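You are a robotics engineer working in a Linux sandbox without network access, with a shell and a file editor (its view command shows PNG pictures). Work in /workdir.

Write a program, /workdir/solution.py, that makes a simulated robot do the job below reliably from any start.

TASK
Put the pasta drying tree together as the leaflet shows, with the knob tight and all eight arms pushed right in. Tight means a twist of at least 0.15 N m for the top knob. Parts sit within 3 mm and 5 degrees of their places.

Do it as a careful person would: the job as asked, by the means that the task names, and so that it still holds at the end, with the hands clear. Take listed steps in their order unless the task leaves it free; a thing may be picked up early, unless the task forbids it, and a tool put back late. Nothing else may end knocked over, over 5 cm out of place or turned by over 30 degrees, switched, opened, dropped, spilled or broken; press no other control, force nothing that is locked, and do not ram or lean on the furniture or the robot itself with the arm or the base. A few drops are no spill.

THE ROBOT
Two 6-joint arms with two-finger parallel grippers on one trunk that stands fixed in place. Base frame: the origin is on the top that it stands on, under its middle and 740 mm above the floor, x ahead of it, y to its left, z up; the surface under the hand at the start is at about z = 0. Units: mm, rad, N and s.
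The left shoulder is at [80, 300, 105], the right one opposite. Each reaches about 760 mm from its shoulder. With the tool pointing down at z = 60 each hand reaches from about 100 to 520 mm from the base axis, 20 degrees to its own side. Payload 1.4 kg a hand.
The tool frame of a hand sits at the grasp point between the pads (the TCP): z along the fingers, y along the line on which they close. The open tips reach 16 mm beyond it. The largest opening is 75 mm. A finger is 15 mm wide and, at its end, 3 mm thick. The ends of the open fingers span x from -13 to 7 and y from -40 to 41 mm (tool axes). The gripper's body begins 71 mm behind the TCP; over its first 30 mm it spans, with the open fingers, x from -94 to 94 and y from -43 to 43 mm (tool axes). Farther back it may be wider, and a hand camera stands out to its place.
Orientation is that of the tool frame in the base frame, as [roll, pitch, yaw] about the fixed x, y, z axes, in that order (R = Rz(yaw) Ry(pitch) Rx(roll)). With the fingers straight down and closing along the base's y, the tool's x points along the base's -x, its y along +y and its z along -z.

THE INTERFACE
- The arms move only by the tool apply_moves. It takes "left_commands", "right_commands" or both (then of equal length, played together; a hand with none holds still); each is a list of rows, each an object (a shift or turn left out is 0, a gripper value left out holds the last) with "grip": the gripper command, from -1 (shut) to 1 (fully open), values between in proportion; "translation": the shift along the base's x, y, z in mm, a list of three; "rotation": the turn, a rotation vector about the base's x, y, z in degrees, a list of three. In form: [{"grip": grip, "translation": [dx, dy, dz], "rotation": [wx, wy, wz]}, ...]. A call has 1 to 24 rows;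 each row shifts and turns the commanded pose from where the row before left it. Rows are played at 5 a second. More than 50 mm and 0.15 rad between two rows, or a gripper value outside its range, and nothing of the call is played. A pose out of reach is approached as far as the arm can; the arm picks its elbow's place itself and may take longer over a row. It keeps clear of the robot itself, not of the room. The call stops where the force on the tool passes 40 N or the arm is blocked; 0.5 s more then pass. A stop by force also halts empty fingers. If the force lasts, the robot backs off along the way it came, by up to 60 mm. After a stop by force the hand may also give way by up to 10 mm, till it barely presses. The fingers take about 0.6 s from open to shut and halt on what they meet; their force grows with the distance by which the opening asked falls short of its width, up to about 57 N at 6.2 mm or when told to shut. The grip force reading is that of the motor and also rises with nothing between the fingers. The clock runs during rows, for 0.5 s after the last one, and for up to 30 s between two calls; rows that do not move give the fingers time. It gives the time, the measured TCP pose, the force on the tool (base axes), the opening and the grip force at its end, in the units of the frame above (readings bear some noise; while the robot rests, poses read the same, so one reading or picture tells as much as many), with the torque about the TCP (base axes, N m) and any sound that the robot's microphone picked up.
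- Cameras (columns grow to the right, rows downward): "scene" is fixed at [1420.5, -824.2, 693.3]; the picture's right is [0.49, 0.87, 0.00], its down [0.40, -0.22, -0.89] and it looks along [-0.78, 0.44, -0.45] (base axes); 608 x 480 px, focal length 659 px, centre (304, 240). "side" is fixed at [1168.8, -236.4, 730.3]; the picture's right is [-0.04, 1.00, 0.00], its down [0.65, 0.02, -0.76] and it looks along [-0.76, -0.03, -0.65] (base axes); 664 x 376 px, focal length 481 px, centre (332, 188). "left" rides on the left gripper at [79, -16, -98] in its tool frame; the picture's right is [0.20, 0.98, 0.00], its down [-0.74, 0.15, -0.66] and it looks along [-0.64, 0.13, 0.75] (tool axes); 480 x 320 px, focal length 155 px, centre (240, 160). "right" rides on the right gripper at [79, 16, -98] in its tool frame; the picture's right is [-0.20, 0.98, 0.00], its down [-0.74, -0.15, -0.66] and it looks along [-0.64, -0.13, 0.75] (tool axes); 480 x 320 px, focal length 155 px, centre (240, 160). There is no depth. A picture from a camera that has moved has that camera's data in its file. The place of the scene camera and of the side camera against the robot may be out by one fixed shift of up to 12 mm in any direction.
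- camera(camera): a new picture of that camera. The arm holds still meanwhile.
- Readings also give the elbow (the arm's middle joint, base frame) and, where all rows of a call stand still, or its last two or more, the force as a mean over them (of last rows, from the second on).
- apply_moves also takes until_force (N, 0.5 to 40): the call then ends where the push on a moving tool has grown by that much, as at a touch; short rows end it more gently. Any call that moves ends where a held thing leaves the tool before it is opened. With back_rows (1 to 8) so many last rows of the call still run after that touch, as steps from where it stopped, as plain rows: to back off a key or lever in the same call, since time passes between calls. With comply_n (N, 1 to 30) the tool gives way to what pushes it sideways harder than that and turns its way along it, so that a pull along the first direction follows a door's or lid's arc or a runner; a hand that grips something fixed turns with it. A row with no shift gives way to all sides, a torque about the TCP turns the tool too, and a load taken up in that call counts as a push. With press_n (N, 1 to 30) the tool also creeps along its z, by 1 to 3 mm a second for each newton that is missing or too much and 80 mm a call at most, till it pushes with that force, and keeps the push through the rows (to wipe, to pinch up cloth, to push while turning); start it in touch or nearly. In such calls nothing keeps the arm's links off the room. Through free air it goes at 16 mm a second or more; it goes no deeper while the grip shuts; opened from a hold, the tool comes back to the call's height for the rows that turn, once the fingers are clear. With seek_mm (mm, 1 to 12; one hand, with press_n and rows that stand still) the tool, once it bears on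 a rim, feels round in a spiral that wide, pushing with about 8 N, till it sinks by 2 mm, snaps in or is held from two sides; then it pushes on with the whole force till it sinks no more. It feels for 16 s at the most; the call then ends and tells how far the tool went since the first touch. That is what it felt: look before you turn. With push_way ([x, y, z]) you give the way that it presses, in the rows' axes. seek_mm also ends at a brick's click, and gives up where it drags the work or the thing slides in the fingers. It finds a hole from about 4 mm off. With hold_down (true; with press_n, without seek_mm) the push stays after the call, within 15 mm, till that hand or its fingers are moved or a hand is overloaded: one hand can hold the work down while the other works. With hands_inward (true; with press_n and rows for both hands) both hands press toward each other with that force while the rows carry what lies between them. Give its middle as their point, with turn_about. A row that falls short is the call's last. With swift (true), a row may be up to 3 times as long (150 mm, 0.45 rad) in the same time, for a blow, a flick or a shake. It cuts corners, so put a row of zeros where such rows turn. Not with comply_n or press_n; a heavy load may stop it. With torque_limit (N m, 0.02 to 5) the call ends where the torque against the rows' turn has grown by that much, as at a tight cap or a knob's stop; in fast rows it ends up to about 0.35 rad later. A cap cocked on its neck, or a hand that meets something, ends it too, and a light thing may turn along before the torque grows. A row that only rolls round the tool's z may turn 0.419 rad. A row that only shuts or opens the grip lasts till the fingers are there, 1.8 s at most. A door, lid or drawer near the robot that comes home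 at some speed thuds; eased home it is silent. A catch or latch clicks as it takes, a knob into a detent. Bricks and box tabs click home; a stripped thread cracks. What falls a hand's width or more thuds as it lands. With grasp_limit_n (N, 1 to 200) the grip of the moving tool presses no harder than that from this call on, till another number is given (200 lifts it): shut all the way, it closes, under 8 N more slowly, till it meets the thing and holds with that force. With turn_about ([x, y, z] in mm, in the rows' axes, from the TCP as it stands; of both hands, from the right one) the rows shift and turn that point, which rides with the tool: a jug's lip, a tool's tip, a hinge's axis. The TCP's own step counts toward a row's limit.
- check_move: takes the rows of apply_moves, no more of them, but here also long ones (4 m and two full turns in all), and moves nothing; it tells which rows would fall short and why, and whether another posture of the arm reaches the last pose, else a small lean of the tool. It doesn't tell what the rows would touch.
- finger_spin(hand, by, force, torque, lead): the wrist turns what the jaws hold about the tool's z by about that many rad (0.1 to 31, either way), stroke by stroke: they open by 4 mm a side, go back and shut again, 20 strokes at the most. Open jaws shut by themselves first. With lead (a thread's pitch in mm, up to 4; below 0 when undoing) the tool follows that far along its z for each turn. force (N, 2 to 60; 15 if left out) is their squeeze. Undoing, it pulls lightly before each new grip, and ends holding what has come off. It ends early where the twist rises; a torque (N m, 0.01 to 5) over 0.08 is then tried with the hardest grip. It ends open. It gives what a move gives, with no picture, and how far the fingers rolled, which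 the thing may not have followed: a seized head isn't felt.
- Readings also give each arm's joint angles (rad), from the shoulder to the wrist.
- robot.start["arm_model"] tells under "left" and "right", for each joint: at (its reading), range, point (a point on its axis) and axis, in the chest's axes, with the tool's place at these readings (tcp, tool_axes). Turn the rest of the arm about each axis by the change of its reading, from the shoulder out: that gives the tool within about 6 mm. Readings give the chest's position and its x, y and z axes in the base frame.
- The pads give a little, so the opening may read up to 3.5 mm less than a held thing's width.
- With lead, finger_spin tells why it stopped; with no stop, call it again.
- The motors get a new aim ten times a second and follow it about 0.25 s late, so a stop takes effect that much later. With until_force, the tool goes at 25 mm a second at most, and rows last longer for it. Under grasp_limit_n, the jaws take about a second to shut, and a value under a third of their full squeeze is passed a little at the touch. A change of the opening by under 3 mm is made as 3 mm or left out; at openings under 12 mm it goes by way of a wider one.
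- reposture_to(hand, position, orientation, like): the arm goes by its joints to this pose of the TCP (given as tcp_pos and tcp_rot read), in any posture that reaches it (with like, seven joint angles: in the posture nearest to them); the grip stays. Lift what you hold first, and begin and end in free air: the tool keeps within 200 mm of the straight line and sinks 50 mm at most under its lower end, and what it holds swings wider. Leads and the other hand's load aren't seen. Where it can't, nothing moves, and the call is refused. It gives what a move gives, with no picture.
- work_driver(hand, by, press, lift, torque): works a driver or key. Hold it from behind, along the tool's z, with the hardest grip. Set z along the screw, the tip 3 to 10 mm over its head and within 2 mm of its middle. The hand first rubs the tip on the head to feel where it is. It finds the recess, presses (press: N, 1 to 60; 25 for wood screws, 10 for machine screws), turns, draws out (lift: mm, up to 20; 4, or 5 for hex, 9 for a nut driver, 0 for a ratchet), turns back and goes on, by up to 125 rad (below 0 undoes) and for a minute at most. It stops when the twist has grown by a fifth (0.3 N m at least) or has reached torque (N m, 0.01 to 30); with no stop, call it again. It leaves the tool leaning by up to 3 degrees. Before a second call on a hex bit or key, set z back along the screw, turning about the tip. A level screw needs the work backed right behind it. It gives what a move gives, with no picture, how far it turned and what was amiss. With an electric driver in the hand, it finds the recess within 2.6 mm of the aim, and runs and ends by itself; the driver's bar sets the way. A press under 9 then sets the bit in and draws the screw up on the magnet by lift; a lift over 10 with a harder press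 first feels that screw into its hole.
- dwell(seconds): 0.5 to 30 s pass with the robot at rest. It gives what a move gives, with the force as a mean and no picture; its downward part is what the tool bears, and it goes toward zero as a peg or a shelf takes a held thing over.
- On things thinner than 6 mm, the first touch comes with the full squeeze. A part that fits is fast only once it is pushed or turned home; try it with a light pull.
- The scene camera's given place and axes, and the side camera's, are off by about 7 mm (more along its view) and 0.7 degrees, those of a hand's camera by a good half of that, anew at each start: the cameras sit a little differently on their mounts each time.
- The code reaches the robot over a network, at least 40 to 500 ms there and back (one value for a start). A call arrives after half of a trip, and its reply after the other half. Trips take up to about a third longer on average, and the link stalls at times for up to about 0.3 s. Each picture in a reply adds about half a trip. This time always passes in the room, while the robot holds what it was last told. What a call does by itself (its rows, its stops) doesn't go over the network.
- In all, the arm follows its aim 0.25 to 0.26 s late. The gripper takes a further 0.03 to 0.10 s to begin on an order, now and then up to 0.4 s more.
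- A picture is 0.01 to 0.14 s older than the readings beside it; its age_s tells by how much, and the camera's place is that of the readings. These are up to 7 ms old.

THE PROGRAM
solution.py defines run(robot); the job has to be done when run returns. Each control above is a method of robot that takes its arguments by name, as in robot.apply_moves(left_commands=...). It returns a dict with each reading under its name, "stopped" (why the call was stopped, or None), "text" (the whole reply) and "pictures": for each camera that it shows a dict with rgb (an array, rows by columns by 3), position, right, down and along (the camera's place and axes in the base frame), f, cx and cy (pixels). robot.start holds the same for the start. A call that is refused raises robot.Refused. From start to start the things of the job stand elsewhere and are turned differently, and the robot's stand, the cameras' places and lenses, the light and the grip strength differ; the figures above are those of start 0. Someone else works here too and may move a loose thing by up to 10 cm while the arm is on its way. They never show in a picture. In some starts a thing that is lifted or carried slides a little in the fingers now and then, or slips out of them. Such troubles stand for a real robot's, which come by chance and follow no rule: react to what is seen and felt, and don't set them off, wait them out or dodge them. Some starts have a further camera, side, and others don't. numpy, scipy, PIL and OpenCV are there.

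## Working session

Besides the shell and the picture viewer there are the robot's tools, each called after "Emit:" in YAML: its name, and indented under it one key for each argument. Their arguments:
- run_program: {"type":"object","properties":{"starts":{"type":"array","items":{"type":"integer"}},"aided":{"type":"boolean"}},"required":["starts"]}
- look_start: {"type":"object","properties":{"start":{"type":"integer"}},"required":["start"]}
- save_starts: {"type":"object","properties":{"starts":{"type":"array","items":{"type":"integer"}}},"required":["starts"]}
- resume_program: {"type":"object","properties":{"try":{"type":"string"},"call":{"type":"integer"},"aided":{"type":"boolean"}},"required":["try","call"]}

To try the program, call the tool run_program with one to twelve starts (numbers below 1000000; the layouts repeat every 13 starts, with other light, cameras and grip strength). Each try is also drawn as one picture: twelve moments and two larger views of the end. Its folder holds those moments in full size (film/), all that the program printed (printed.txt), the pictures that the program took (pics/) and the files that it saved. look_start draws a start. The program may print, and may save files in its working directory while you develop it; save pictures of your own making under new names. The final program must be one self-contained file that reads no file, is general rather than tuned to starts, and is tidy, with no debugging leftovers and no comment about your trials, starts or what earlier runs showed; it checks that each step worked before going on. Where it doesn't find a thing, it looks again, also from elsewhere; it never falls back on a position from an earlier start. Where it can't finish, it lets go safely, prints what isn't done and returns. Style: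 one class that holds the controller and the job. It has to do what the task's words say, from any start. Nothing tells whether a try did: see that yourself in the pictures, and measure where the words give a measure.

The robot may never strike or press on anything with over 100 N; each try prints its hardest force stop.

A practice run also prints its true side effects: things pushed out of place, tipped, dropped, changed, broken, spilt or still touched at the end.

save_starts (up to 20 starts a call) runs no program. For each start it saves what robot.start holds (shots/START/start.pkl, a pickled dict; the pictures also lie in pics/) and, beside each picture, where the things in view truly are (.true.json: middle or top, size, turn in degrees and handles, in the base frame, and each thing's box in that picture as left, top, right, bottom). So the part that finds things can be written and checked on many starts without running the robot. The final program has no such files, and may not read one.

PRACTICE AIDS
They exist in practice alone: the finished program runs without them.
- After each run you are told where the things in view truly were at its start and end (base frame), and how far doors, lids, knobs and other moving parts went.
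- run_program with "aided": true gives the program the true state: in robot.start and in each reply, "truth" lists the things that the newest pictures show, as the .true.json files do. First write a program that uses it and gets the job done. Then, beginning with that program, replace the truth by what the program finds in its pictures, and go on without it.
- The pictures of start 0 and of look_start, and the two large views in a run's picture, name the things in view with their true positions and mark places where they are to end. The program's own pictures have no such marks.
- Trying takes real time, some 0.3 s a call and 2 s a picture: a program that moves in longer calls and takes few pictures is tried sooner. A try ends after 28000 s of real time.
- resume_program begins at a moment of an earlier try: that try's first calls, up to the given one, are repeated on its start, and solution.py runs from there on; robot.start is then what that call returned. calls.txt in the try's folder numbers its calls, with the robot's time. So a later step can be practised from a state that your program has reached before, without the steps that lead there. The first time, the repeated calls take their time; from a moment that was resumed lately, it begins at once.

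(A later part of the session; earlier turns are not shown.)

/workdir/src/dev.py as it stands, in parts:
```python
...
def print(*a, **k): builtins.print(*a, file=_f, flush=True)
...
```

Emit:
run_program:
  starts: [79,85,86,88,89,91,93,94,96,97]

```text
start 79: the program ran to its end; ended at 2361 s after 1093 calls; force stops 0; side effects: none; picture: runs/046_start79/film.png
truly, at the start (base frame, mm): lower cross foot middle [453.0, -194.0, 15.0], turned -29.0 degrees; upper cross foot middle [218.0, 49.0, 15.0], turned -135.0 degrees; pasta tree post middle [546.0, -340.0, 14.0], turned 134.0 degrees; pale hub middle [341.0, -339.0, 13.0], turned -82.0 degrees; drying arm middle [675.0, -442.0, 18.0], turned 168.0 degrees; drying arm middle [644.0, -435.0, 18.0], turned 168.0 degrees; drying arm middle [613.0, -429.0, 18.0], turned 168.0 degrees; drying arm middle [581.0, -422.0, 18.0], turned 168.0 degrees; dark hub middle [563.0, -647.0, 13.0], turned -68.0 degrees; drying arm middle [144.0, 76.0, 18.0], turned 137.0 degrees; drying arm middle [121.0, 98.0, 18.0], turned 137.0 degrees; drying arm middle [98.0, 120.0, 18.0], turned 137.0 degrees; drying arm middle [74.0, 142.0, 18.0], turned 137.0 degrees; spacer collar middle [271.0, -99.0, 15.0], turned -134.0 degrees; top knob middle [1.0, 196.0, 18.0], turned 59.0 degrees; dowel rest middle [629.0, -432.0, 8.0], turned -102.0 degrees
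truly, at the end (base frame, mm): lower cross foot middle [388.0, -87.0, 15.0], turned -33.0 degrees; upper cross foot middle [388.0, -87.0, 15.0], turned -123.0 degrees; pasta tree post middle [388.0, -87.0, 152.0], turned -123.0 degrees; pale hub middle [388.0, -87.0, 223.0], turned -33.0 degrees; drying arm middle [370.0, 9.0, 276.0], turned 165.0 degrees; drying arm middle [407.0, -182.0, 275.0], turned -3.0 degrees; drying arm middle [468.0, -142.0, 219.0], turned -127.0 degrees; drying arm middle [306.0, -34.0, 219.0], turned -120.0 degrees; dark hub middle [389.0, -87.0, 279.0], turned 12.0 degrees; drying arm middle [441.0, -5.0, 219.0], turned 151.0 degrees; drying arm middle [294.0, -108.0, 275.0], turned -79.0 degrees; drying arm middle [484.0, -69.0, 275.0], turned -66.0 degrees; drying arm middle [334.0, -168.0, 219.0], turned 131.0 degrees; spacer collar middle [390.0, -87.0, 251.0], turned -174.0 degrees; top knob middle [388.0, -87.0, 309.0], turned 46.0 degrees; leaflet middle [373.0, -714.0, 133.0], turned 144.0 degrees

start 85: the program ran to its end; ended at 2233 s after 949 calls; force stops 0; side effects: none; picture: runs/046_start85/film.png
truly, at the start (base frame, mm): lower cross foot middle [275.0, -326.0, 15.0], turned 51.0 degrees; upper cross foot middle [322.0, -97.0, 15.0], turned -121.0 degrees; pasta tree post middle [437.0, -324.0, 14.0], turned 147.0 degrees; pale hub middle [586.0, -190.0, 13.0], turned 31.0 degrees; drying arm middle [642.0, -375.0, 18.0], turned 146.0 degrees; drying arm middle [616.0, -358.0, 18.0], turned 146.0 degrees; drying arm middle [589.0, -340.0, 18.0], turned 146.0 degrees; drying arm middle [562.0, -322.0, 18.0], turned 146.0 degrees; dark hub middle [690.0, -505.0, 13.0], turned -110.0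 degrees; drying arm middle [240.0, 6.0, 18.0], turned 123.0 degrees; drying arm middle [222.0, 33.0, 18.0], turned 123.0 degrees; drying arm middle [205.0, 60.0, 18.0], turned 123.0 degrees; drying arm middle [188.0, 87.0, 18.0], turned 123.0 degrees; spacer collar middle [47.0, -74.0, 15.0], turned 118.0 degrees; top knob middle [120.0, 169.0, 18.0], turned -82.0 degrees; dowel rest middle [603.0, -349.0, 8.0], turned -124.0 degrees
truly, at the end (base frame, mm): lower cross foot middle [400.0, -92.0, 15.0], turned 58.0 degrees; upper cross foot middle [400.0, -92.0, 15.0], turned 148.0 degrees; pasta tree post middle [400.0, -92.0, 152.0], turned -121.0 degrees; pale hub middle [400.0, -92.0, 223.0], turned 59.0 degrees; drying arm middle [422.0, -187.0, 275.0], turned -1.0 degrees; drying arm middle [495.0, -71.0, 275.0], turned 89.0 degrees; drying arm middle [378.0, 2.0, 275.0], turned -165.0 degrees; drying arm middle [318.0, -40.0, 219.0], turned -120.0 degrees; dark hub middle [400.0, -92.0, 279.0], turned -77.0 degrees; drying arm middle [452.0, -10.0, 219.0], turned -30.0 degrees; drying arm middle [483.0, -144.0, 219.0], turned 56.0 degrees; drying arm middle [306.0, -117.0, 275.0], turned 103.0 degrees; drying arm middle [351.0, -176.0, 219.0], turned 136.0 degrees; spacer collar middle [400.0, -93.0, 251.0], turned 12.0 degrees; top knob middle [400.0, -92.0, 309.0], turned -142.0 degrees; leaflet middle [383.0, -708.0, 133.0], turned 136.0 degrees

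start 86: the program ran to its end; ended at 2467 s after 1107 calls; force stops 0; side effects: none; picture: runs/046_start86/film.png
truly, at the start (base frame, mm): lower cross foot middle [248.0, -430.0, 15.0], turned -5.0 degrees; upper cross foot middle [268.0, -98.0, 15.0], turned -128.0 degrees; pasta tree post middle [239.0, -550.0, 14.0], turned 90.0 degrees; pale hub middle [195.0, -791.0, 13.0], turned -20.0 degrees; drying arm middle [310.0, -722.0, 18.0], turned 84.0 degrees; drying arm middle [313.0, -691.0, 18.0], turned 84.0 degrees; drying arm middle [316.0, -659.0, 18.0], turned 84.0 degrees; drying arm middle [320.0, -627.0, 18.0], turned 84.0 degrees; dark hub middle [85.0, -714.0, 13.0], turned -92.0 degrees; drying arm middle [293.0, 43.0, 18.0], turned 93.0 degrees; drying arm middle [292.0, 75.0, 18.0], turned 93.0 degrees; drying arm middle [290.0, 107.0, 18.0], turned 93.0 degrees; drying arm middle [289.0, 139.0, 18.0], turned 93.0 degrees; spacer collar middle [210.0, -280.0, 15.0], turned -161.0 degrees; top knob middle [91.0, 145.0, 18.0], turned -81.0 degrees; dowel rest middle [291.0, 90.0, 8.0], turned -177.0 degrees
truly, at the end (base frame, mm): lower cross foot middle [331.0, -154.0, 15.0], turned 41.0 degrees; upper cross foot middle [331.0, -154.0, 15.0], turned 131.0 degrees; pasta tree post middle [331.0, -154.0, 152.0], turned -49.0 degrees; pale hub middle [331.0, -154.0, 223.0], turned 130.0 degrees; drying arm middle [339.0, -58.0, 275.0], turned 179.0 degrees; drying arm middle [428.0, -163.0, 276.0], turned 82.0 degrees; drying arm middle [321.0, -251.0, 275.0], turned -10.0 degrees; drying arm middle [393.0, -229.0, 219.0], turned 35.0 degrees; dark hub middle [331.0, -154.0, 279.0], turned -5.0 degrees; drying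 arm middle [406.0, -92.0, 219.0], turned 131.0 degrees; drying arm middle [266.0, -82.0, 219.0], turned -124.0 degrees; drying arm middle [234.0, -150.0, 275.0], turned -106.0 degrees; drying arm middle [257.0, -218.0, 219.0], turned -51.0 degrees; spacer collar middle [331.0, -155.0, 251.0], turned 40.0 degrees; top knob middle [331.0, -154.0, 309.0], turned 141.0 degrees

start 88: the program ran to its end; ended at 2303 s after 1054 calls; force stops 0; side effects: none; picture: runs/046_start88/film.png
truly, at the start (base frame, mm): lower cross foot middle [321.0, -165.0, 15.0], turned 42.0 degrees; upper cross foot middle [207.0, -52.0, 15.0], turned -111.0 degrees; pasta tree post middle [498.0, -334.0, 14.0], turned 129.0 degrees; pale hub middle [427.0, -262.0, 13.0], turned 176.0 degrees; drying arm middle [737.0, -423.0, 18.0], turned 149.0 degrees; drying arm middle [709.0, -407.0, 18.0], turned 149.0 degrees; drying arm middle [682.0, -390.0, 18.0], turned 149.0 degrees; drying arm middle [654.0, -374.0, 18.0], turned 149.0 degrees; dark hub middle [588.0, -515.0, 13.0], turned -64.0 degrees; drying arm middle [190.0, 103.0, 18.0], turned 138.0 degrees; drying arm middle [167.0, 125.0, 18.0], turned 138.0 degrees; drying arm middle [143.0, 146.0, 18.0], turned 138.0 degrees; drying arm middle [119.0, 168.0, 18.0], turned 138.0 degrees; spacer collar middle [99.0, -8.0, 15.0], turned -31.0 degrees; top knob middle [-51.0, 122.0, 18.0], turned -76.0 degrees; leaflet middle [358.0, -617.0, 133.0], turned 130.0 degrees
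truly, at the end (base frame, mm): lower cross foot middle [305.0, -101.0, 15.0], turned 72.0 degrees; upper cross foot middle [305.0, -101.0, 15.0], turned 162.0 degrees; pasta tree post middle [305.0, -100.0, 152.0], turned -108.0 degrees; pale hub middle [305.0, -100.0, 223.0], turned 162.0 degrees; drying arm middle [348.0, -187.0, 276.0], turned -155.0 degrees; drying arm middle [259.0, -14.0, 275.0], turned -166.0 degrees; drying arm middle [397.0, -132.0, 219.0], turned -94.0 degrees; drying arm middle [336.0, -8.0, 219.0], turned 162.0 degrees; dark hub middle [305.0, -100.0, 279.0], turned 27.0 degrees; drying arm middle [273.0, -193.0, 219.0], turned 145.0 degrees; drying arm middle [212.0, -72.0, 219.0], turned -111.0 degrees; drying arm middle [218.0, -143.0, 276.0], turned -70.0 degrees; drying arm middle [391.0, -56.0, 275.0], turned 132.0 degrees; spacer collar middle [305.0, -101.0, 251.0], turned -122.0 degrees; top knob middle [305.0, -100.0, 309.0], turned 153.0 degrees; leaflet middle [358.0, -617.0, 133.0], turned 130.0 degrees

start 89: the program ran to its end; ended at 2916 s after 1231 calls; force stops 0; side effects: none; picture: runs/046_start89/film.png
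truly, at the start (base frame, mm): lower cross foot middle [429.0, -132.0, 15.0], turned 138.0 degrees; upper cross foot middle [245.0, -229.0, 15.0], turned 36.0 degrees; pasta tree post middle [520.0, -358.0, 14.0], turned 127.0 degrees; pale hub middle [379.0, -335.0, 13.0], turned -47.0 degrees; drying arm middle [711.0, -489.0, 18.0], turned 117.0 degrees; drying arm middle [697.0, -460.0, 18.0], turned 117.0 degrees; drying arm middle [682.0, -432.0, 18.0], turned 117.0 degrees; drying arm middle [668.0, -403.0, 18.0], turned 117.0 degrees; dark hub middle [602.0, -642.0, 13.0], turned 57.0 degrees; drying arm middle [200.0, 62.0, 18.0], turned 116.0 degrees; drying arm middle [186.0, 91.0, 18.0], turned 116.0 degrees; drying arm middle [172.0, 119.0, 18.0], turned 116.0 degrees; drying arm middle [158.0, 148.0, 18.0], turned 116.0 degrees; spacer collar middle [128.0, -167.0, 15.0], turned 131.0 degrees; dowel rest middle [179.0, 104.0, 8.0], turned -154.0 degrees; dowel rest middle [690.0, -447.0, 8.0], turned -153.0 degrees
truly, at the end (base frame, mm): lower cross foot middle [313.0, -92.0, 15.0], turned 161.0 degrees; upper cross foot middle [313.0, -92.0, 15.0], turned 71.0 degrees; pasta tree post middle [313.0, -92.0, 152.0], turned -108.0 degrees; pale hub middle [313.0, -92.0, 223.0], turned -19.0 degrees; drying arm middle [358.0, -178.0, 275.0], turned 14.0 degrees; drying arm middle [400.0, -49.0, 275.0], turned 103.0 degrees; drying arm middle [268.0, -6.0, 275.0], turned -151.0 degrees; drying arm middle [345.0, 0.0, 219.0], turned 161.0 degrees; dark hub middle [313.0, -92.0, 279.0], turned 117.0 degrees; drying arm middle [283.0, -185.0, 219.0], turned -20.0 degrees; drying arm middle [405.0, -123.0, 219.0], turned 69.0 degrees; drying arm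 middle [226.0, -136.0, 275.0], turned -77.0 degrees; drying arm middle [221.0, -61.0, 219.0], turned -95.0 degrees; spacer collar middle [312.0, -93.0, 251.0], turned 153.0 degrees; top knob middle [313.0, -92.0, 309.0], turned 122.0 degrees; leaflet middle [360.0, -663.0, 133.0], turned 137.0 degrees

start 91: the simulator could not run this start; take another

start 93: the program ran to its end; ended at 1894 s after 1012 calls; force stops 0; side effects: none; picture: runs/046_start93/film.png
truly, at the start (base frame, mm): lower cross foot middle [414.0, -303.0, 15.0], turned -148.0 degrees; upper cross foot middle [302.0, -120.0, 15.0], turned -38.0 degrees; pasta tree post middle [482.0, -373.0, 14.0], turned 130.0 degrees; pale hub middle [473.0, -527.0, 13.0], turned -131.0 degrees; drying arm middle [693.0, -433.0, 18.0], turned 148.0 degrees; drying arm middle [666.0, -416.0, 18.0], turned 148.0 degrees; drying arm middle [638.0, -399.0, 18.0], turned 148.0 degrees; drying arm middle [611.0, -382.0, 18.0], turned 148.0 degrees; dark hub middle [554.0, -598.0, 13.0], turned 165.0 degrees; drying arm middle [212.0, 57.0, 18.0], turned 149.0 degrees; drying arm middle [185.0, 74.0, 18.0], turned 149.0 degrees; drying arm middle [157.0, 90.0, 18.0], turned 149.0 degrees; drying arm middle [130.0, 107.0, 18.0], turned 149.0 degrees; spacer collar middle [144.0, -168.0, 15.0], turned 134.0 degrees; top knob middle [23.0, 139.0, 18.0], turned -42.0 degrees; dowel rest middle [653.0, -408.0, 8.0], turned -122.0 degrees
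truly, at the end (base frame, mm): lower cross foot middle [392.0, -91.0, 15.0], turned 147.0 degrees; upper cross foot middle [392.0, -91.0, 15.0], turned 58.0 degrees; pasta tree post middle [392.0, -91.0, 152.0], turned -123.0 degrees; pale hub middle [392.0, -91.0, 223.0], turned -34.0 degrees; drying arm middle [373.0, 4.0, 276.0], turned 169.0 degrees; drying arm middle [472.0, -147.0, 219.0], turned -127.0 degrees; drying arm middle [413.0, -186.0, 275.0], turned -169.0 degrees; drying arm middle [310.0, -39.0, 219.0], turned 62.0 degrees; dark hub middle [392.0, -91.0, 279.0], turned -169.0 degrees; drying arm middle [446.0, -10.0, 219.0], turned 150.0 degrees; drying arm middle [336.0, -170.0, 219.0], turned 131.0 degrees; drying arm middle [297.0, -112.0, 275.0], turned -79.0 degrees; drying arm middle [488.0, -75.0, 275.0], turned -76.0 degrees; spacer collar middle [392.0, -91.0, 251.0], turned 26.0 degrees; top knob middle [392.0, -91.0, 309.0], turned -148.0 degrees; leaflet middle [371.0, -711.0, 133.0], turned 145.0 degrees

start 94: the program ran to its end; ended at 2403 s after 1069 calls; force stops 0; side effects: none; picture: runs/046_start94/film.png
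truly, at the start (base frame, mm): lower cross foot middle [392.0, -301.0, 15.0], turned 78.0 degrees; upper cross foot middle [130.0, -145.0, 15.0], turned 129.0 degrees; pasta tree post middle [532.0, -355.0, 14.0], turned 131.0 degrees; pale hub middle [550.0, -455.0, 13.0], turned 141.0 degrees; drying arm middle [703.0, -411.0, 18.0], turned 140.0 degrees; drying arm middle [679.0, -390.0, 18.0], turned 140.0 degrees; drying arm middle [655.0, -369.0, 18.0], turned 140.0 degrees; drying arm middle [630.0, -349.0, 18.0], turned 140.0 degrees; dark hub middle [502.0, -559.0, 13.0], turned 147.0 degrees; drying arm middle [228.0, 17.0, 18.0], turned 126.0 degrees; drying arm middle [209.0, 43.0, 18.0], turned 126.0 degrees; drying arm middle [191.0, 69.0, 18.0], turned 126.0 degrees; drying arm middle [172.0, 94.0, 18.0], turned 126.0 degrees; spacer collar middle [424.0, -38.0, 15.0], turned 12.0 degrees; top knob middle [69.0, 130.0, 18.0], turned 41.0 degrees; dowel rest middle [667.0, -380.0, 8.0], turned -130.0 degrees
truly, at the end (base frame, mm): lower cross foot middle [434.0, -190.0, 15.0], turned 43.0 degrees; upper cross foot middle [434.0, -190.0, 15.0], turned -47.0 degrees; pasta tree post middle [434.0, -190.0, 152.0], turned -137.0 degrees; pale hub middle [434.0, -191.0, 223.0], turned -138.0 degrees; drying arm middle [508.0, -127.0, 219.0], turned 132.0 degrees; drying arm middle [499.0, -263.0, 219.0], turned 28.0 degrees; drying arm middle [531.0, -196.0, 275.0], turned -80.0 degrees; drying arm middle [367.0, -120.0, 219.0], turned -150.0 degrees; dark hub middle [434.0, -191.0, 279.0], turned 177.0 degrees; drying arm middle [361.0, -255.0, 219.0], turned 117.0 degrees; drying arm middle [429.0, -288.0, 275.0], turned -4.0 degrees; drying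 arm middle [438.0, -94.0, 276.0], turned -165.0 degrees; drying arm middle [337.0, -186.0, 276.0], turned -97.0 degrees; spacer collar middle [435.0, -191.0, 251.0], turned -17.0 degrees; top knob middle [434.0, -190.0, 309.0], turned -35.0 degrees; leaflet middle [318.0, -703.0, 133.0], turned 135.0 degrees

start 96: the program ran to its end; ended at 2110 s after 978 calls; force stops 0; side effects: none; picture: runs/046_start96/film.png
truly, at the start (base frame, mm): lower cross foot middle [159.0, -134.0, 15.0], turned 69.0 degrees; upper cross foot middle [387.0, -218.0, 15.0], turned 129.0 degrees; pasta tree post middle [480.0, -370.0, 14.0], turned 138.0 degrees; pale hub middle [291.0, -331.0, 13.0], turned 162.0 degrees; drying arm middle [711.0, -409.0, 18.0], turned 155.0 degrees; drying arm middle [682.0, -396.0, 18.0], turned 155.0 degrees; drying arm middle [653.0, -382.0, 18.0], turned 155.0 degrees; drying arm middle [624.0, -369.0, 18.0], turned 155.0 degrees; dark hub middle [527.0, -455.0, 13.0], turned 129.0 degrees; drying arm middle [187.0, 98.0, 18.0], turned 160.0 degrees; drying arm middle [156.0, 109.0, 18.0], turned 160.0 degrees; drying arm middle [126.0, 120.0, 18.0], turned 160.0 degrees; drying arm middle [96.0, 131.0, 18.0], turned 160.0 degrees; spacer collar middle [259.0, -200.0, 15.0], turned -31.0 degrees; top knob middle [-44.0, 142.0, 18.0], turned 1.0 degrees; leaflet middle [283.0, -582.0, 133.0], turned 136.0 degrees
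truly, at the end (base frame, mm): lower cross foot middle [306.0, -66.0, 15.0], turned 12.0 degrees; upper cross foot middle [306.0, -66.0, 15.0], turned -78.0 degrees; pasta tree post middle [306.0, -66.0, 152.0], turned 12.0 degrees; pale hub middle [306.0, -66.0, 223.0], turned 12.0 degrees; drying arm middle [225.0, -12.0, 276.0], turned -147.0 degrees; drying arm middle [386.0, -120.0, 276.0], turned -125.0 degrees; drying arm middle [282.0, 29.0, 219.0], turned -165.0 degrees; drying arm middle [327.0, -161.0, 219.0], turned -169.0 degrees; dark hub middle [306.0, -66.0, 279.0], turned -123.0 degrees; drying arm middle [211.0, -89.0, 219.0], turned -76.0 degrees; drying arm middle [358.0, 16.0, 275.0], turned 161.0 degrees; drying arm middle [252.0, -147.0, 275.0], turned 142.0 degrees; drying arm middle [401.0, -44.0, 219.0], turned -73.0 degrees; spacer collar middle [305.0, -66.0, 251.0], turned 37.0 degrees; top knob middle [306.0, -66.0, 309.0], turned -95.0 degrees; leaflet middle [283.0, -582.0, 133.0], turned 136.0 degrees

start 97: the program ran to its end; ended at 2240 s after 996 calls; force stops 0; side effects: none; picture: runs/046_start97/film.png
truly, at the start (base frame, mm): lower cross foot middle [330.0, -207.0, 15.0], turned 65.0 degrees; upper cross foot middle [175.0, -54.0, 15.0], turned 46.0 degrees; pasta tree post middle [540.0, -335.0, 14.0], turned 132.0 degrees; pale hub middle [426.0, -310.0, 13.0], turned 37.0 degrees; drying arm middle [698.0, -412.0, 18.0], turned 122.0 degrees; drying arm middle [681.0, -385.0, 18.0], turned 122.0 degrees; drying arm middle [664.0, -358.0, 18.0], turned 122.0 degrees; drying arm middle [647.0, -331.0, 18.0], turned 122.0 degrees; dark hub middle [476.0, -547.0, 13.0], turned 38.0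 degrees; drying arm middle [178.0, 42.0, 18.0], turned 129.0 degrees; drying arm middle [158.0, 66.0, 18.0], turned 129.0 degrees; drying arm middle [138.0, 91.0, 18.0], turned 129.0 degrees; drying arm middle [117.0, 116.0, 18.0], turned 129.0 degrees; spacer collar middle [38.0, 131.0, 15.0], turned 86.0 degrees; top knob middle [-146.0, 61.0, 18.0], turned -102.0 degrees; dowel rest middle [673.0, -372.0, 8.0], turned -148.0 degrees
truly, at the end (base frame, mm): lower cross foot middle [298.0, -97.0, 15.0], turned 74.0 degrees; upper cross foot middle [298.0, -97.0, 15.0], turned -16.0 degrees; pasta tree post middle [298.0, -98.0, 152.0], turned -106.0 degrees; pale hub middle [298.0, -98.0, 223.0], turned 163.0 degrees; drying arm middle [252.0, -13.0, 276.0], turned -151.0 degrees; drying arm middle [383.0, -51.0, 276.0], turned 115.0 degrees; drying arm middle [323.0, -4.0, 219.0], turned 169.0 degrees; drying arm middle [390.0, -128.0, 219.0], turned -95.0 degrees; dark hub middle [298.0, -98.0, 279.0], turned 119.0 degrees; drying arm middle [268.0, -190.0, 219.0], turned 148.0 degrees; drying arm middle [204.0, -73.0, 219.0], turned -109.0 degrees; drying arm middle [214.0, -147.0, 275.0], turned -64.0 degrees; drying arm middle [344.0, -184.0, 275.0], turned 27.0 degrees; spacer collar middle [299.0, -97.0, 251.0], turned -7.0 degrees; top knob middle [298.0, -98.0, 309.0], turned -11.0 degrees; leaflet middle [250.0, -625.0, 133.0], turned 134.0 degrees
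```

```bash
cd /workdir && ./sm 046; ls runs/046_start79; for s in 79 85 86 88 89 93 94 96 97; do echo -n "$s: "; grep twist runs/046_start$s/log.txt | tail -1 | cut -c1-110; done
```

```text
=== 046_start79 END wall 4320 robot 3848 cpu 294
lay the lower foot 1 :: | 44 apply_moves stopped in row 7 (right hand): the held thing left the tool; the commanded pose is now the measured one ['stopped in row 7 (right
lay the lower foot 1 :: [44 #17 t=116] FAILURE the lower foot slipped out of the fingers
lay the lower foot 2 :: [49 #18 t=133] event scene found lower foot 0.95 False [ 440.74 -124.76 15. ]
fit the post 1 :: | 142 apply_moves stopped in row 7 (right hand): the held thing left the tool; the commanded pose is now the measured one ['stopped in row 7 (right hand
fit the post 1 :: [142 #49 t=336] FAILURE the post slipped out of the fingers
fit the post 2 :: [147 #50 t=350] event scene found post 0.92 False [ 547.6 -291.67 14. ]
=== 046_start85 END wall 4048 robot 3602 cpu 233
=== 046_start86 END wall 4303 robot 3893 cpu 233
fit the knob 1 :: [316 #105 t=748] event right found knob 0.9 True [ 38.03 128.74 17.5 ]
fit the knob 1 :: [317 #106 t=748] FAILURE the knob has moved
=== 046_start88 END wall 4300 robot 3778 cpu 326
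push in arm 6 1 :: | 850 apply_moves None ['the left forearm leant on something, up to 5 N']
push in arm 6 1 :: [850 #250 t=1892] FAILURE a move of the left arm was hindered
push in arm 6 2 :: | 851 dwell None ['the left forearm leant on something, up to 5 N']
push in arm 6 2 :: | 853 apply_moves None ['the left forearm leant on something, up to 5 N']
=== 046_start89 END wall 5322 robot 4591 cpu 523
fit the pale hub 1 :: | 186 apply_moves stopped in row 8 (right hand): the held thing left the tool; the commanded pose is now the measured one ['stopped in row 8 (right 
fit the pale hub 1 :: [186 #64 t=420] FAILURE the pale hub slipped out of the fingers
fit the pale hub 2 :: [191 #65 t=433] event scene found pale hub 0.95 False [ 459.14 -218.38 29. ]
fit the dark hub 1 :: [323 #115 t=703] event scene found dark hub 0.98 True [ 627.5 -704.87 13. ]
fit the dark hub 1 :: [324 #116 t=703] FAILURE the dark hub doesn't show
=== 046_start93 END wall 3574 robot 3130 cpu 230
fit the upper foot 1 :: [54 #23 t=117] event scene found upper foot 0.99 True [ 316.52 -202.53 15. ]
fit the upper foot 1 :: [55 #24 t=117] FAILURE the upper foot doesn't show
=== 046_start94 END wall 4501 robot 3988 cpu 311
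=== 046_start96 END wall 3844 robot 3373 cpu 267
=== 046_start97 END wall 4208 robot 3507 cpu 481
fit the pale hub 1 :: [175 #61 t=346] FAILURE the pale hub can't be put in its place as it is held
calls.txt
ck_1037.pkl
ck_1080.pkl
ck_128.pkl
ck_142.pkl
ck_210.pkl
ck_246.pkl
ck_278.pkl
ck_317.pkl
ck_32.pkl
ck_376.pkl
ck_44.pkl
ck_633.pkl
ck_677.pkl
ck_721.pkl
ck_816.pkl
ck_86.pkl
ck_863.pkl
ck_930.pkl
ck_990.pkl
film
film.png
log.pkl
log.txt
pics
printed.txt
solution.py
79: [629 #154 t=1388]    twist 0.34 0.53 -0.36 [-5.6, 1.7, 0.2]
85: [505 #130 t=1194]    twist 0.42 0.62 -0.42 [-5.2, 0.2, 0.6]
86: [638 #153 t=1439]    twist 0.54 0.7 -0.57 [3.4, -4.8, -2.3]
88: [580 #146 t=1272]    twist 0.45 0.67 -0.43 [-6.2, 2.1, 1.0]
89: [698 #207 t=1666]    twist 0.40 0.64 -0.36 [-3.7, 4.1, -0.3]
93: [547 #131 t=1038]    twist 0.40 0.51 -0.49 [-5.2, 2.2, 0.0]
94: [541 #123 t=1255]    twist 0.31 0.48 -0.33 [-5.6, 3.9, 0.6]
96: [517 #143 t=1189]    twist 0.47 0.68 -0.46 [0.8, -4.1, -0.1]
97: [569 #156 t=1258]    twist 0.26 0.44 -0.28 [-4.3, 1.9, 0.3]
```

```bash
cd /workdir && cat > tmp/v1.py <<'EOF'
import numpy as np
E={79:((388,-87),(389,-87),[(370,9,276),(407,-182,275),(468,-142,219),(306,-34,219),(441,-5,219),(294,-108,275),(484,-69,275),(334,-168,219)],-33,12),
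85:((400,-92),(400,-92),[(422,-187,275),(495,-71,275),(378,2,275),(318,-40,219),(452,-10,219),(483,-144,219),(306,-117,275),(351,-176,219)],59,-77),
86:((331,-154),(331,-154),[(339,-58,275),(428,-163,276),(321,-251,275),(393,-229,219),(406,-92,219),(266,-82,219),(234,-150,275),(257,-218,219)],130,-5),
88:((305,-100),(305,-100),[(348,-187,276),(259,-14,275),(397,-132,219),(336,-8,219),(273,-193,219),(212,-72,219),(218,-143,276),(391,-56,275)],162,27),
89:((313,-92),(313,-92),[(358,-178,275),(400,-49,275),(268,-6,275),(345,0,219),(283,-185,219),(405,-123,219),(226,-136,275),(221,-61,219)],-19,117),
93:((392,-91),(392,-91),[(373,4,276),(472,-147,219),(413,-186,275),(310,-39,219),(446,-10,219),(336,-170,219),(297,-112,275),(488,-75,275)],-34,-169),
94:((434,-191),(434,-191),[(508,-127,219),(499,-263,219),(531,-196,275),(367,-120,219),(361,-255,219),(429,-288,275),(438,-94,276),(337,-186,276)],-138,177),
96:((306,-66),(306,-66),[(225,-12,276),(386,-120,276),(282,29,219),(327,-161,219),(211,-89,219),(358,16,275),(252,-147,275),(401,-44,219)],12,-123),
97:((298,-98),(298,-98),[(252,-13,276),(383,-51,276),(323,-4,219),(390,-128,219),(268,-190,219),(204,-73,219),(214,-147,275),(344,-184,275)],163,119)}
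for s,(p,d,A,yp,yd) in E.items():
    A=np.array(A,float); c=np.where(A[:,2:]>250,d,p); v=A[:,:2]-c
    az=np.degrees(np.arctan2(v[:,1],v[:,0]))-np.where(A[:,2]>250,yd,yp)
    print(s,np.hypot(*v.T).round(1),((az+45)%90-45).round(0))
EOF
python3 tmp/v1.py
```

```text
79 [97.9 96.7 97.1 97.6 97.6 97.3 96.7 97.3] [-1. -1. -2.  0.  0.  0. -1. -1.]
85 [97.5 97.3 96.5 97.1 97.1 97.9 97.3 97.2] [ 0. -1.  0. -1. -1. -1.  2.  1.]
86 [96.3 97.4 97.5 97.3 97.3 97.  97.1 97.8] [ 0. -0. -1. -0. -0.  2.  3.  1.]
88 [97.  97.5 97.4 97.1 98.4 97.1 97.  96.6] [-1.  1. -1. -1. -1.  1. -1.  0.]
89 [97.1 97.  97.1 97.4 97.7 97.1 97.5 97.1] [ 1. -1.  1. -0.  1.  0. -0.  0.]
93 [96.9 97.7 97.3 97.1 97.3 96.8 97.3 97.3] [ 0. -1.  1.  2.  0. -1.  1. -2.]
94 [97.8 97.  97.1 97.6 97.1 97.1 97.1 97.1] [-1.  0.  0.  1. -1.  0.  1.  0.]
96 [97.3 96.5 98.  97.3 97.7 97.1 97.3 97.5] [-1. -1.  2.  0.  2.  1. -1.  1.]
97 [96.6 97.1 97.3 96.8 96.8 97.3 97.2 97.5] [-1. -0.  2. -1. -1.  2.  1. -1.]
```

```bash
cd /workdir && ./lg 046_start88 | awk '/push in arm 6 1/{p=1} /push in arm 7/{p=0} p' | head -40; cat tmp/tr.py; ./py tmp/tr.py 046_start88 838 858 left
```

```text
[846 #250 t=1874] STEP push in arm 6 1
[846 #250 t=1874] PAIR ('dark hub', 0) 2 5.0 [ 7. 10. 27.]
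[846 #250 t=1874] FETCH dowel direct 5.0 left detour inf None
[846 #250 t=1874] TAKE left dowel [ 1.95 7.26 -2.74 45.46 -59.24 64.92] [-93.03 -5.9 141.4 51.61 -23.96 34.84]
 | 850 apply_moves None ['the left forearm leant on something, up to 5 N']
[850 #250 t=1892] FAILURE a move of the left arm was hindered
[850 #250 t=1892] STEP push in arm 6 2
 | 851 dwell None ['the left forearm leant on something, up to 5 N']
 | 853 apply_moves None ['the left forearm leant on something, up to 5 N']
[855 #251 t=1905] event scene nudged dowel (0.43, 124) (0.88, 129) [-1.64 1.08 -0.04 0. -1. -0.19]
[858 #254 t=1905] PAIR ('dark hub', 0) 2 5.0 [ 7. 10. 27.]
[858 #254 t=1905] FETCH dowel direct 5.0 left detour inf None
[858 #254 t=1905] TAKE left dowel [ 1.95 7.26 2.74 96.5 74.04 -67.57] [-21.02 -28.38 155.99 45.76 23.93 -67.68]
[862 #255 t=1919] hover [ 0.14 -1. 0.34 -0.16 0.12 0.43] [0.26 0.47 0.47 0.16 0.23 0.27]
[867 #256 t=1924] at grasp [ 0.32 0.77 -0.28 -0.08 -0.2 -0.2 ]
[871 #257 t=1928] lifted 11.1 [ 1.09 -0.55 0.51 -0.04 -1.46 0.48] [0.27 0.84 0.61 0.98 0.29 0.53]
[879 #260 t=1948] PLANT left ('dark hub', 0) ['left', 'right'] [ 3.22 -5.2 -32.03] [-90. 11.84 83.44 33.87 -42.04 72.7 ]
[887 #262 t=1957] centred 1.6
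[893 #264 t=1969] centred 2.1
[897 #266 t=1975] centred 1.7
[901 #268 t=1982] pushed [0.16 0.84 1.03] 
[901 #268 t=1982] given 1.0
[905 #270 t=1989] pushed [0.6 0.4 8.34] 
[905 #270 t=1989] given 0.8
[909 #272 t=1996] pushed [ 0.65 0.56 12.15] 
[909 #272 t=1996] given 2.2
[913 #274 t=2004] event right nudged dowel (0.59, 106) (0.87, 104) [ 1.96 3.38 6.49 -1.1 1.26 -0.27]
[913 #274 t=2004] pushed [0.33 1.59 8.76] 
[913 #274 t=2004] given 10.4
[916 #275 t=2011] event left nudged knob (0.57, 95) (0.84, 95) [ 3.87 -2.27 -0.12 0.54 0.65 0.01]
[917 #276 t=2011] pushed [-0.36 -0.01 15.47] 
[917 #276 t=2011] given 4.9
[922 #278 t=2018] pushed [ 0.04 -0.24 17.24] 
[922 #278 t=2018] given 8.7
[927 #280 t=2026] pushed [-0.02 0.11 17.44] 
[927 #280 t=2026] given 10.0
[931 #282 t=2031] PLANTED ('dark hub', 0) 15.4 
# tr.py RUN from to : readings per call
exec(open('/workdir/tools_dev.py').read())
d=pickle.load(open(f'/workdir/runs/{sys.argv[1]}/log.pkl','rb')); a,b=map(int,sys.argv[2:4]); hs=sys.argv[4:] or HANDS; last={}
np.set_printoptions(precision=0,suppress=True)
for n,name,r in d['log']:
    if a<=n<=b and name=='apply_moves':
        s=''
        for h in hs:
            q=ik(h,read_pose(r,h))
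            if h not in last or np.abs(q-last[h][0]).max()>.003 or abs(r[h+'_gripper_width']-last[h][1])>1: s+=' %s p%s q%s F%s w%.0f'%(h[0].upper(),np.array(r[h+'_tcp_pos']),q/DEG,np.array(r[h+'_ft_force']),r[h+'_gripper_width'])
            last[h]=q,r[h+'_gripper_width']
        print(n,'t%.0f'%r['time'],' '.join(s.replace('.','').split()))
839 t1864 L p[395 -50 283] q[-28 25 65 49 50 -65] F[ 6 -2 2] w11
840 t1869 L p[391 -51 282] q[-28 23 67 47 50 -66] F[-1 -0 -0] w11
843 t1871 L p[391 -51 282] q[-28 23 67 47 50 -66] F[-1 -0 -0] w46
844 t1874 L p[388 -1 309] q[-22 21 63 60 54 -59] F[-1 -0 -4] w46
847 t1883 L p[388 -0 312] q[-22 21 63 60 54 -59] F[-0 -1 -1] w24
848 t1889 L p[125 94 128] q[-74 -7 110 73 1 8] F[ 1 -3 2] w24
850 t1892 L p[123 154 80] q[-97 -10 131 70 -21 28] F[ 1 -3 1] w24
853 t1900 L p[348 340 372] q[ 8 -12 67 73 0 -2] F[ 0 -1 -2] w24
854 t1905 L p[348 340 372] q[ 8 -12 66 74 0 -2] F[ 0 -1 -1] w24
```

View /workdir/runs/046_start88/film.png

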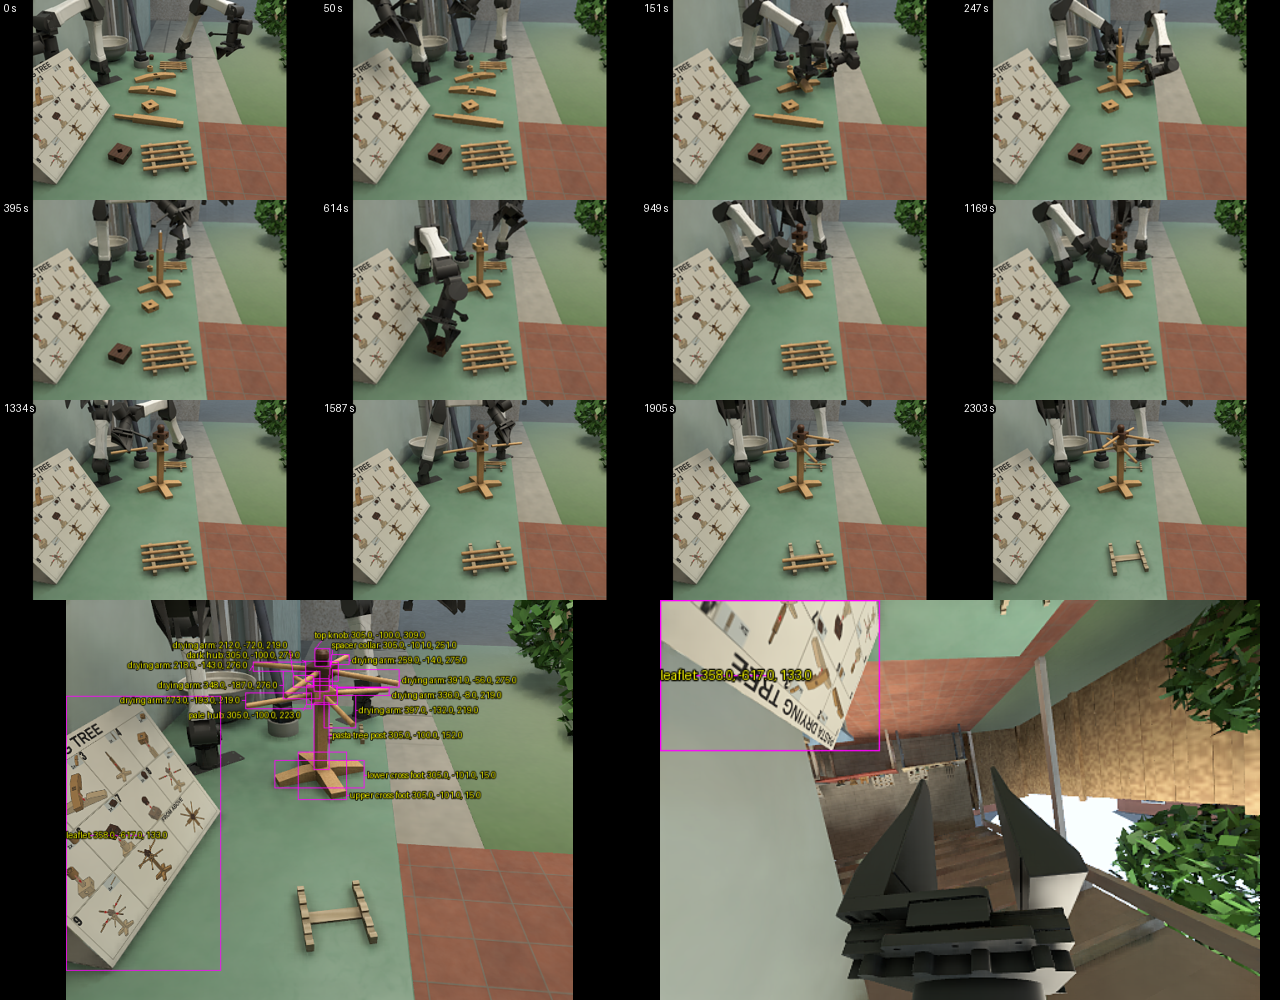

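```bash
cd /workdir && sed -n 128,279p src/kin.py
```

```text
    return norm(A[..., :3, 3] - B[..., :3, 3]), np.arccos(np.clip(c, -1, 1))


def grid(*values):
    """All combinations of the values, as one flat array for each."""
    return [g.ravel() for g in np.meshgrid(*values, indexing='ij')]


def circle(n):
    return np.arange(n) * 2 * np.pi / n


# ---------------------------------------------------------------- the arms

# Joints: azimuth, shoulder, elbow, wrist pitch, wrist yaw, roll.
BASE = {'left': np.array([60.0, 300.0, 0.0]), 'right': np.array([60.0, -300.0, 0.0])}
LINKS = np.array([(0, 0, 0), (20, 0, 105), (0, 0, 264), (-60, 0, 245), (0, 0, 74), (0, 0, 0)], float)
AXES = (2, 1, 1, 1, 0, 2)
TOOL = np.array([44.0, 0.0, 166.3])
Q_LOW = np.array([-2.58, -1.0, 0.30, -1.535, -1.53, -2.059])
Q_HIGH = np.array([2.58, 2.05, 3.05, 1.535, 1.53, 2.059])
STIFFNESS = 1000 * np.array([80, 80, 80, 10, 10, 10.0])
FRICTION, LOAD_FRICTION = np.array([0.32, 0.53, 0.75, 0.7, 0.65, 0.55]), np.array([0, 7, 6, 33, 33, 0]) / 1e5
SAG = np.array([0, -0.2, -0.2, 0, 0, 0]) * DEG
MASSES = ((1, 1.4, (0, 0, 132)), (2, 1.0, (-30, 0, 122)), (3, 0.45, (0, 0, 37)), (4, 0.4, (0, 0, 0)),
          (5, 0.7, (9, 0, 71)))


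def chain(hand, q, links=LINKS):
    """The frames of the six joints, and of the tool."""
    q = np.asarray(q)
    frames = [pose(p=BASE[hand])]
    for i, axis in enumerate(AXES):
        step = (rx, ry, rz)[axis](q[..., i])
        step[..., :3, 3] = links[i]
        frames.append(frames[-1] @ step)
    return frames[1:] + [frames[-1] @ pose(p=TOOL)]


def fk(hand, q):
    return chain(hand, q)[-1]


def ik(hand, T):
    """Joint angles for tool poses. Limits aren't applied; too far a pose gives a straight elbow."""
    R = T[..., :3, :3]
    wrist = T[..., :3, 3] - R @ TOOL - BASE[hand]
    azimuth = np.arctan2(wrist[..., 1], wrist[..., 0])
    L = rz(-azimuth)[..., :3, :3] @ R
    pitch = np.arctan2(L[..., 0, 2], L[..., 2, 2]) % (2 * np.pi)
    r = norm(wrist[..., :2]) - LINKS[1, 0] - LINKS[4, 2] * np.sin(pitch)
    z = wrist[..., 2] - LINKS[1, 2] - LINKS[4, 2] * np.cos(pitch)
    upper, fore = norm(LINKS[2:4])
    bend = np.arccos(np.clip((r * r + z * z - upper ** 2 - fore ** 2) / (2 * upper * fore), -1, 1))
    shoulder = np.arctan2(r, z) - np.arctan2(fore * np.sin(bend), upper + fore * np.cos(bend))
    elbow = bend - np.arctan2(LINKS[3, 0], LINKS[3, 2])
    return np.stack([azimuth, shoulder, elbow, wrap(pitch - shoulder - elbow),
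                     np.arcsin(np.clip(-L[..., 1, 2], -1, 1)), np.arctan2(L[..., 1, 0], L[..., 1, 1])], -1)


def leeway(q):
    """How far the joints are from their nearest limit."""
    return np.minimum(q - Q_LOW, Q_HIGH - q).min(-1)


def screws(frames):
    """The small move, in the base frame, that each joint makes per rad."""
    axes = np.array([F[:3, a] for F, a in zip(frames, AXES)])
    return np.vstack([np.cross([F[:3, 3] for F in frames[:6]], axes).T, axes.T])


def torques(frames, point, force, joints=6):
    """What a force at a point asks of the joints, in N mm."""
    return np.r_[force, np.cross(point, force)] @ screws(frames) * (np.arange(6) < joints)


def weight_torques(frames):
    return sum(torques(frames, apply(frames[i], at), -9.81 * mass * EZ, i + 1) for i, mass, at in MASSES)


def friction(hand, q):
    """How far each joint stays behind its command."""
    return (FRICTION + LOAD_FRICTION * np.abs(weight_torques(chain(hand, q)))) * DEG


def read_pose(reply, hand):
    return pose(Rotation.from_euler('xyz', reply[hand + '_tcp_rot']).as_matrix(), reply[hand + '_tcp_pos'])


# The arm as balls (x, y, z, radius), for a finger and by the frame that carries them.
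FINGER_BALLS = np.array([(x, r, z, r) for z, r, xs in (
    (14.5, 1.6, (-5, 0.5, 5.5)), (6, 2.2, (-13, -4, 5)), (-4, 3, (-21, -8, 4)), (-15, 4.2, (-31, -14, 3)),
    (-27, 6.5, (-38, -19, 1)), (-40, 9, (-49, -25, -2)), (-56, 12, (-60, -32, -5)),
    (-64, 11, (-82,))) for x in xs])
HAND_BALLS = np.array([(x, y, -82, 15) for x in (-80, -44, -14) for y in (-35, -12, 12, 35)]
                      + [(-44, 0, z, 33) for z in (-105, -135, -165)]
                      + [(5, 4, -140, 12), (27, 8, -132, 12), (48, 12, -124, 12), (66, 15, -116, 12),
                         (85, 18, -106, 20)], float)
LINK_BALLS = {1: np.array([(0, 0, z, 50) for z in (20, 80, 140, 200, 264)], float),
              2: np.array([(-45, -30, 20, 54), (-45, 30, 20, 54), (-48, 0, 70, 55), (-52, 0, 115, 54),
                           (-56, 0, 160, 53), (-59, 0, 205, 52), (-60, 0, 245, 48)], float),
              3: np.array([(0, 0, 35, 40), (-35, 0, 74, 38), (-72, 0, 74, 38)], float)}

# The trunk with its pole, and an arm's base, as capsules (one end, other end, radius).
TRUNK = (((0, 0, 35), (0, 0, 37), 56), ((0, 0, 62), (0, 0, 82), 40), ((27, 0, 22), (-211, 0, 699), 26))
PLINTH = (((0, 0, 21), (5, 0, 100), 57), ((0, -72, 45), (0, 72, 45), 47))
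SHOULDER = (((0, 0, 48), (31, 0, 100), 45), ((-10, 0, 25), (-63, 0, 247), 56))
STAND_BALLS = np.array([(0, 0, 25, 45), (0, 0, 68, 45)] + [(25 - 0.34 * z, 0, z, 28) for z in range(100, 700, 25)]
                       + [(60, y, z, 55) for y in (-300, 300) for z in (20, 70)], float)


def carry(T, balls):
    """Where balls are that these poses carry."""
    return balls[:, :3] @ np.swapaxes(T[..., :3, :3], -1, -2) + T[..., None, :3, 3]


def hand_balls(hand, opening):
    finger = FINGER_BALLS + [0, opening / 2, 0, 0]
    return np.vstack([finger, finger * [1, -1, 1, 1], HAND_BALLS * [1, 1 if hand == 'right' else -1, 1, 1]])


def arm_balls(frames, carried):
    """The centres and radii of an arm's balls, beginning with those that the tool carries."""
    groups = [(frames[6], carried)] + [(frames[i], balls) for i, balls in LINK_BALLS.items()]
    return np.concatenate([carry(*group) for group in groups], -2), np.concatenate([b[:, 3] for _, b in groups])


def to_segment(points, a, b):
    """Distance from points (stack, n, 3) to segments (stack, 3)."""
    run, offset = (b - a)[..., None, :], points - a[..., None, :]
    along, length = (offset @ np.swapaxes(run, -1, -2))[..., 0], dot(run, run)
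    share = np.clip(along / length, 0, 1)
    return np.sqrt(np.abs(dot(offset, offset) - share * (2 * along - share * length)))


def distances(a, b):
    """Distances between two sets of points."""
    return np.sqrt(np.abs(dot(a, a)[..., None] + dot(b, b) - 2 * a @ b.T))


def box_corners(boxes):
    return (boxes[:, None, 0] + boxes[:, None, 1] * np.transpose(grid(*[(-1, 1)] * 3))).reshape(-1, 3)


def to_boxes(points, boxes):
    """Signed distance from points to the nearest of some boxes in their own axes."""
    nearest = np.inf
    for middle, half in boxes:
        x, y, z = (np.abs(points[..., i] - middle[i]) - half[i] for i in range(3))
        outside = np.sqrt(np.maximum(x, 0) ** 2 + np.maximum(y, 0) ** 2 + np.maximum(z, 0) ** 2)
        nearest = np.minimum(nearest, outside + np.minimum(np.maximum(np.maximum(x, y), z), 0))
    return nearest
```

```bash
cd /workdir && grep -h "leant" runs/0*/log.txt | sed 's/^ *| [0-9]* //' | cut -c1-150 | sort | uniq -c; grep -l "leant" runs/0*/log.txt; sed -n 848,855p runs/046_start88/calls.txt | cut -c1-200
```

```text
      1 apply_moves None ["right hand out of reach, approached as far as the arm can: row 1 (row 1: the arm can't take that pose from this posture; short by 0
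      2 apply_moves None ['the left forearm leant on something, up to 5 N']
      1 apply_moves None ['the left forearm leant on something, up to 9 N']
      1 apply_moves None ['the right forearm leant on something, up to 9 N']
      1 apply_moves stopped in row 21 (right hand): the arm was blocked (forearm on something outside); the commanded pose is now the measured one ['the right
      1 apply_moves stopped in row 24 (left hand): the arm was blocked; the commanded pose is now the measured one ['the left forearm leant on something, up t
      1 apply_moves stopped in row 5 (right hand): the arm was blocked (forearm on something outside); the commanded pose is now the measured one ['the right 
      1 apply_moves stopped in row 9 (right hand): the arm was blocked; the commanded pose is now the measured one ['the right forearm leant on something, up 
      1 dwell None ['the left forearm leant on something, up to 5 N']
runs/009_start0/log.txt
runs/010_start0/log.txt
runs/010_start5/log.txt
runs/034_start0/log.txt
runs/034_start2/log.txt
runs/046_start88/log.txt
848 1888.8 s apply_moves
849 1888.9 s check_move
850 1892.4 s apply_moves
851 1894.0 s dwell
852 1894.2 s check_move
853 1899.7 s apply_moves
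854 1905.0 s apply_moves
855 1905.1 s camera
```

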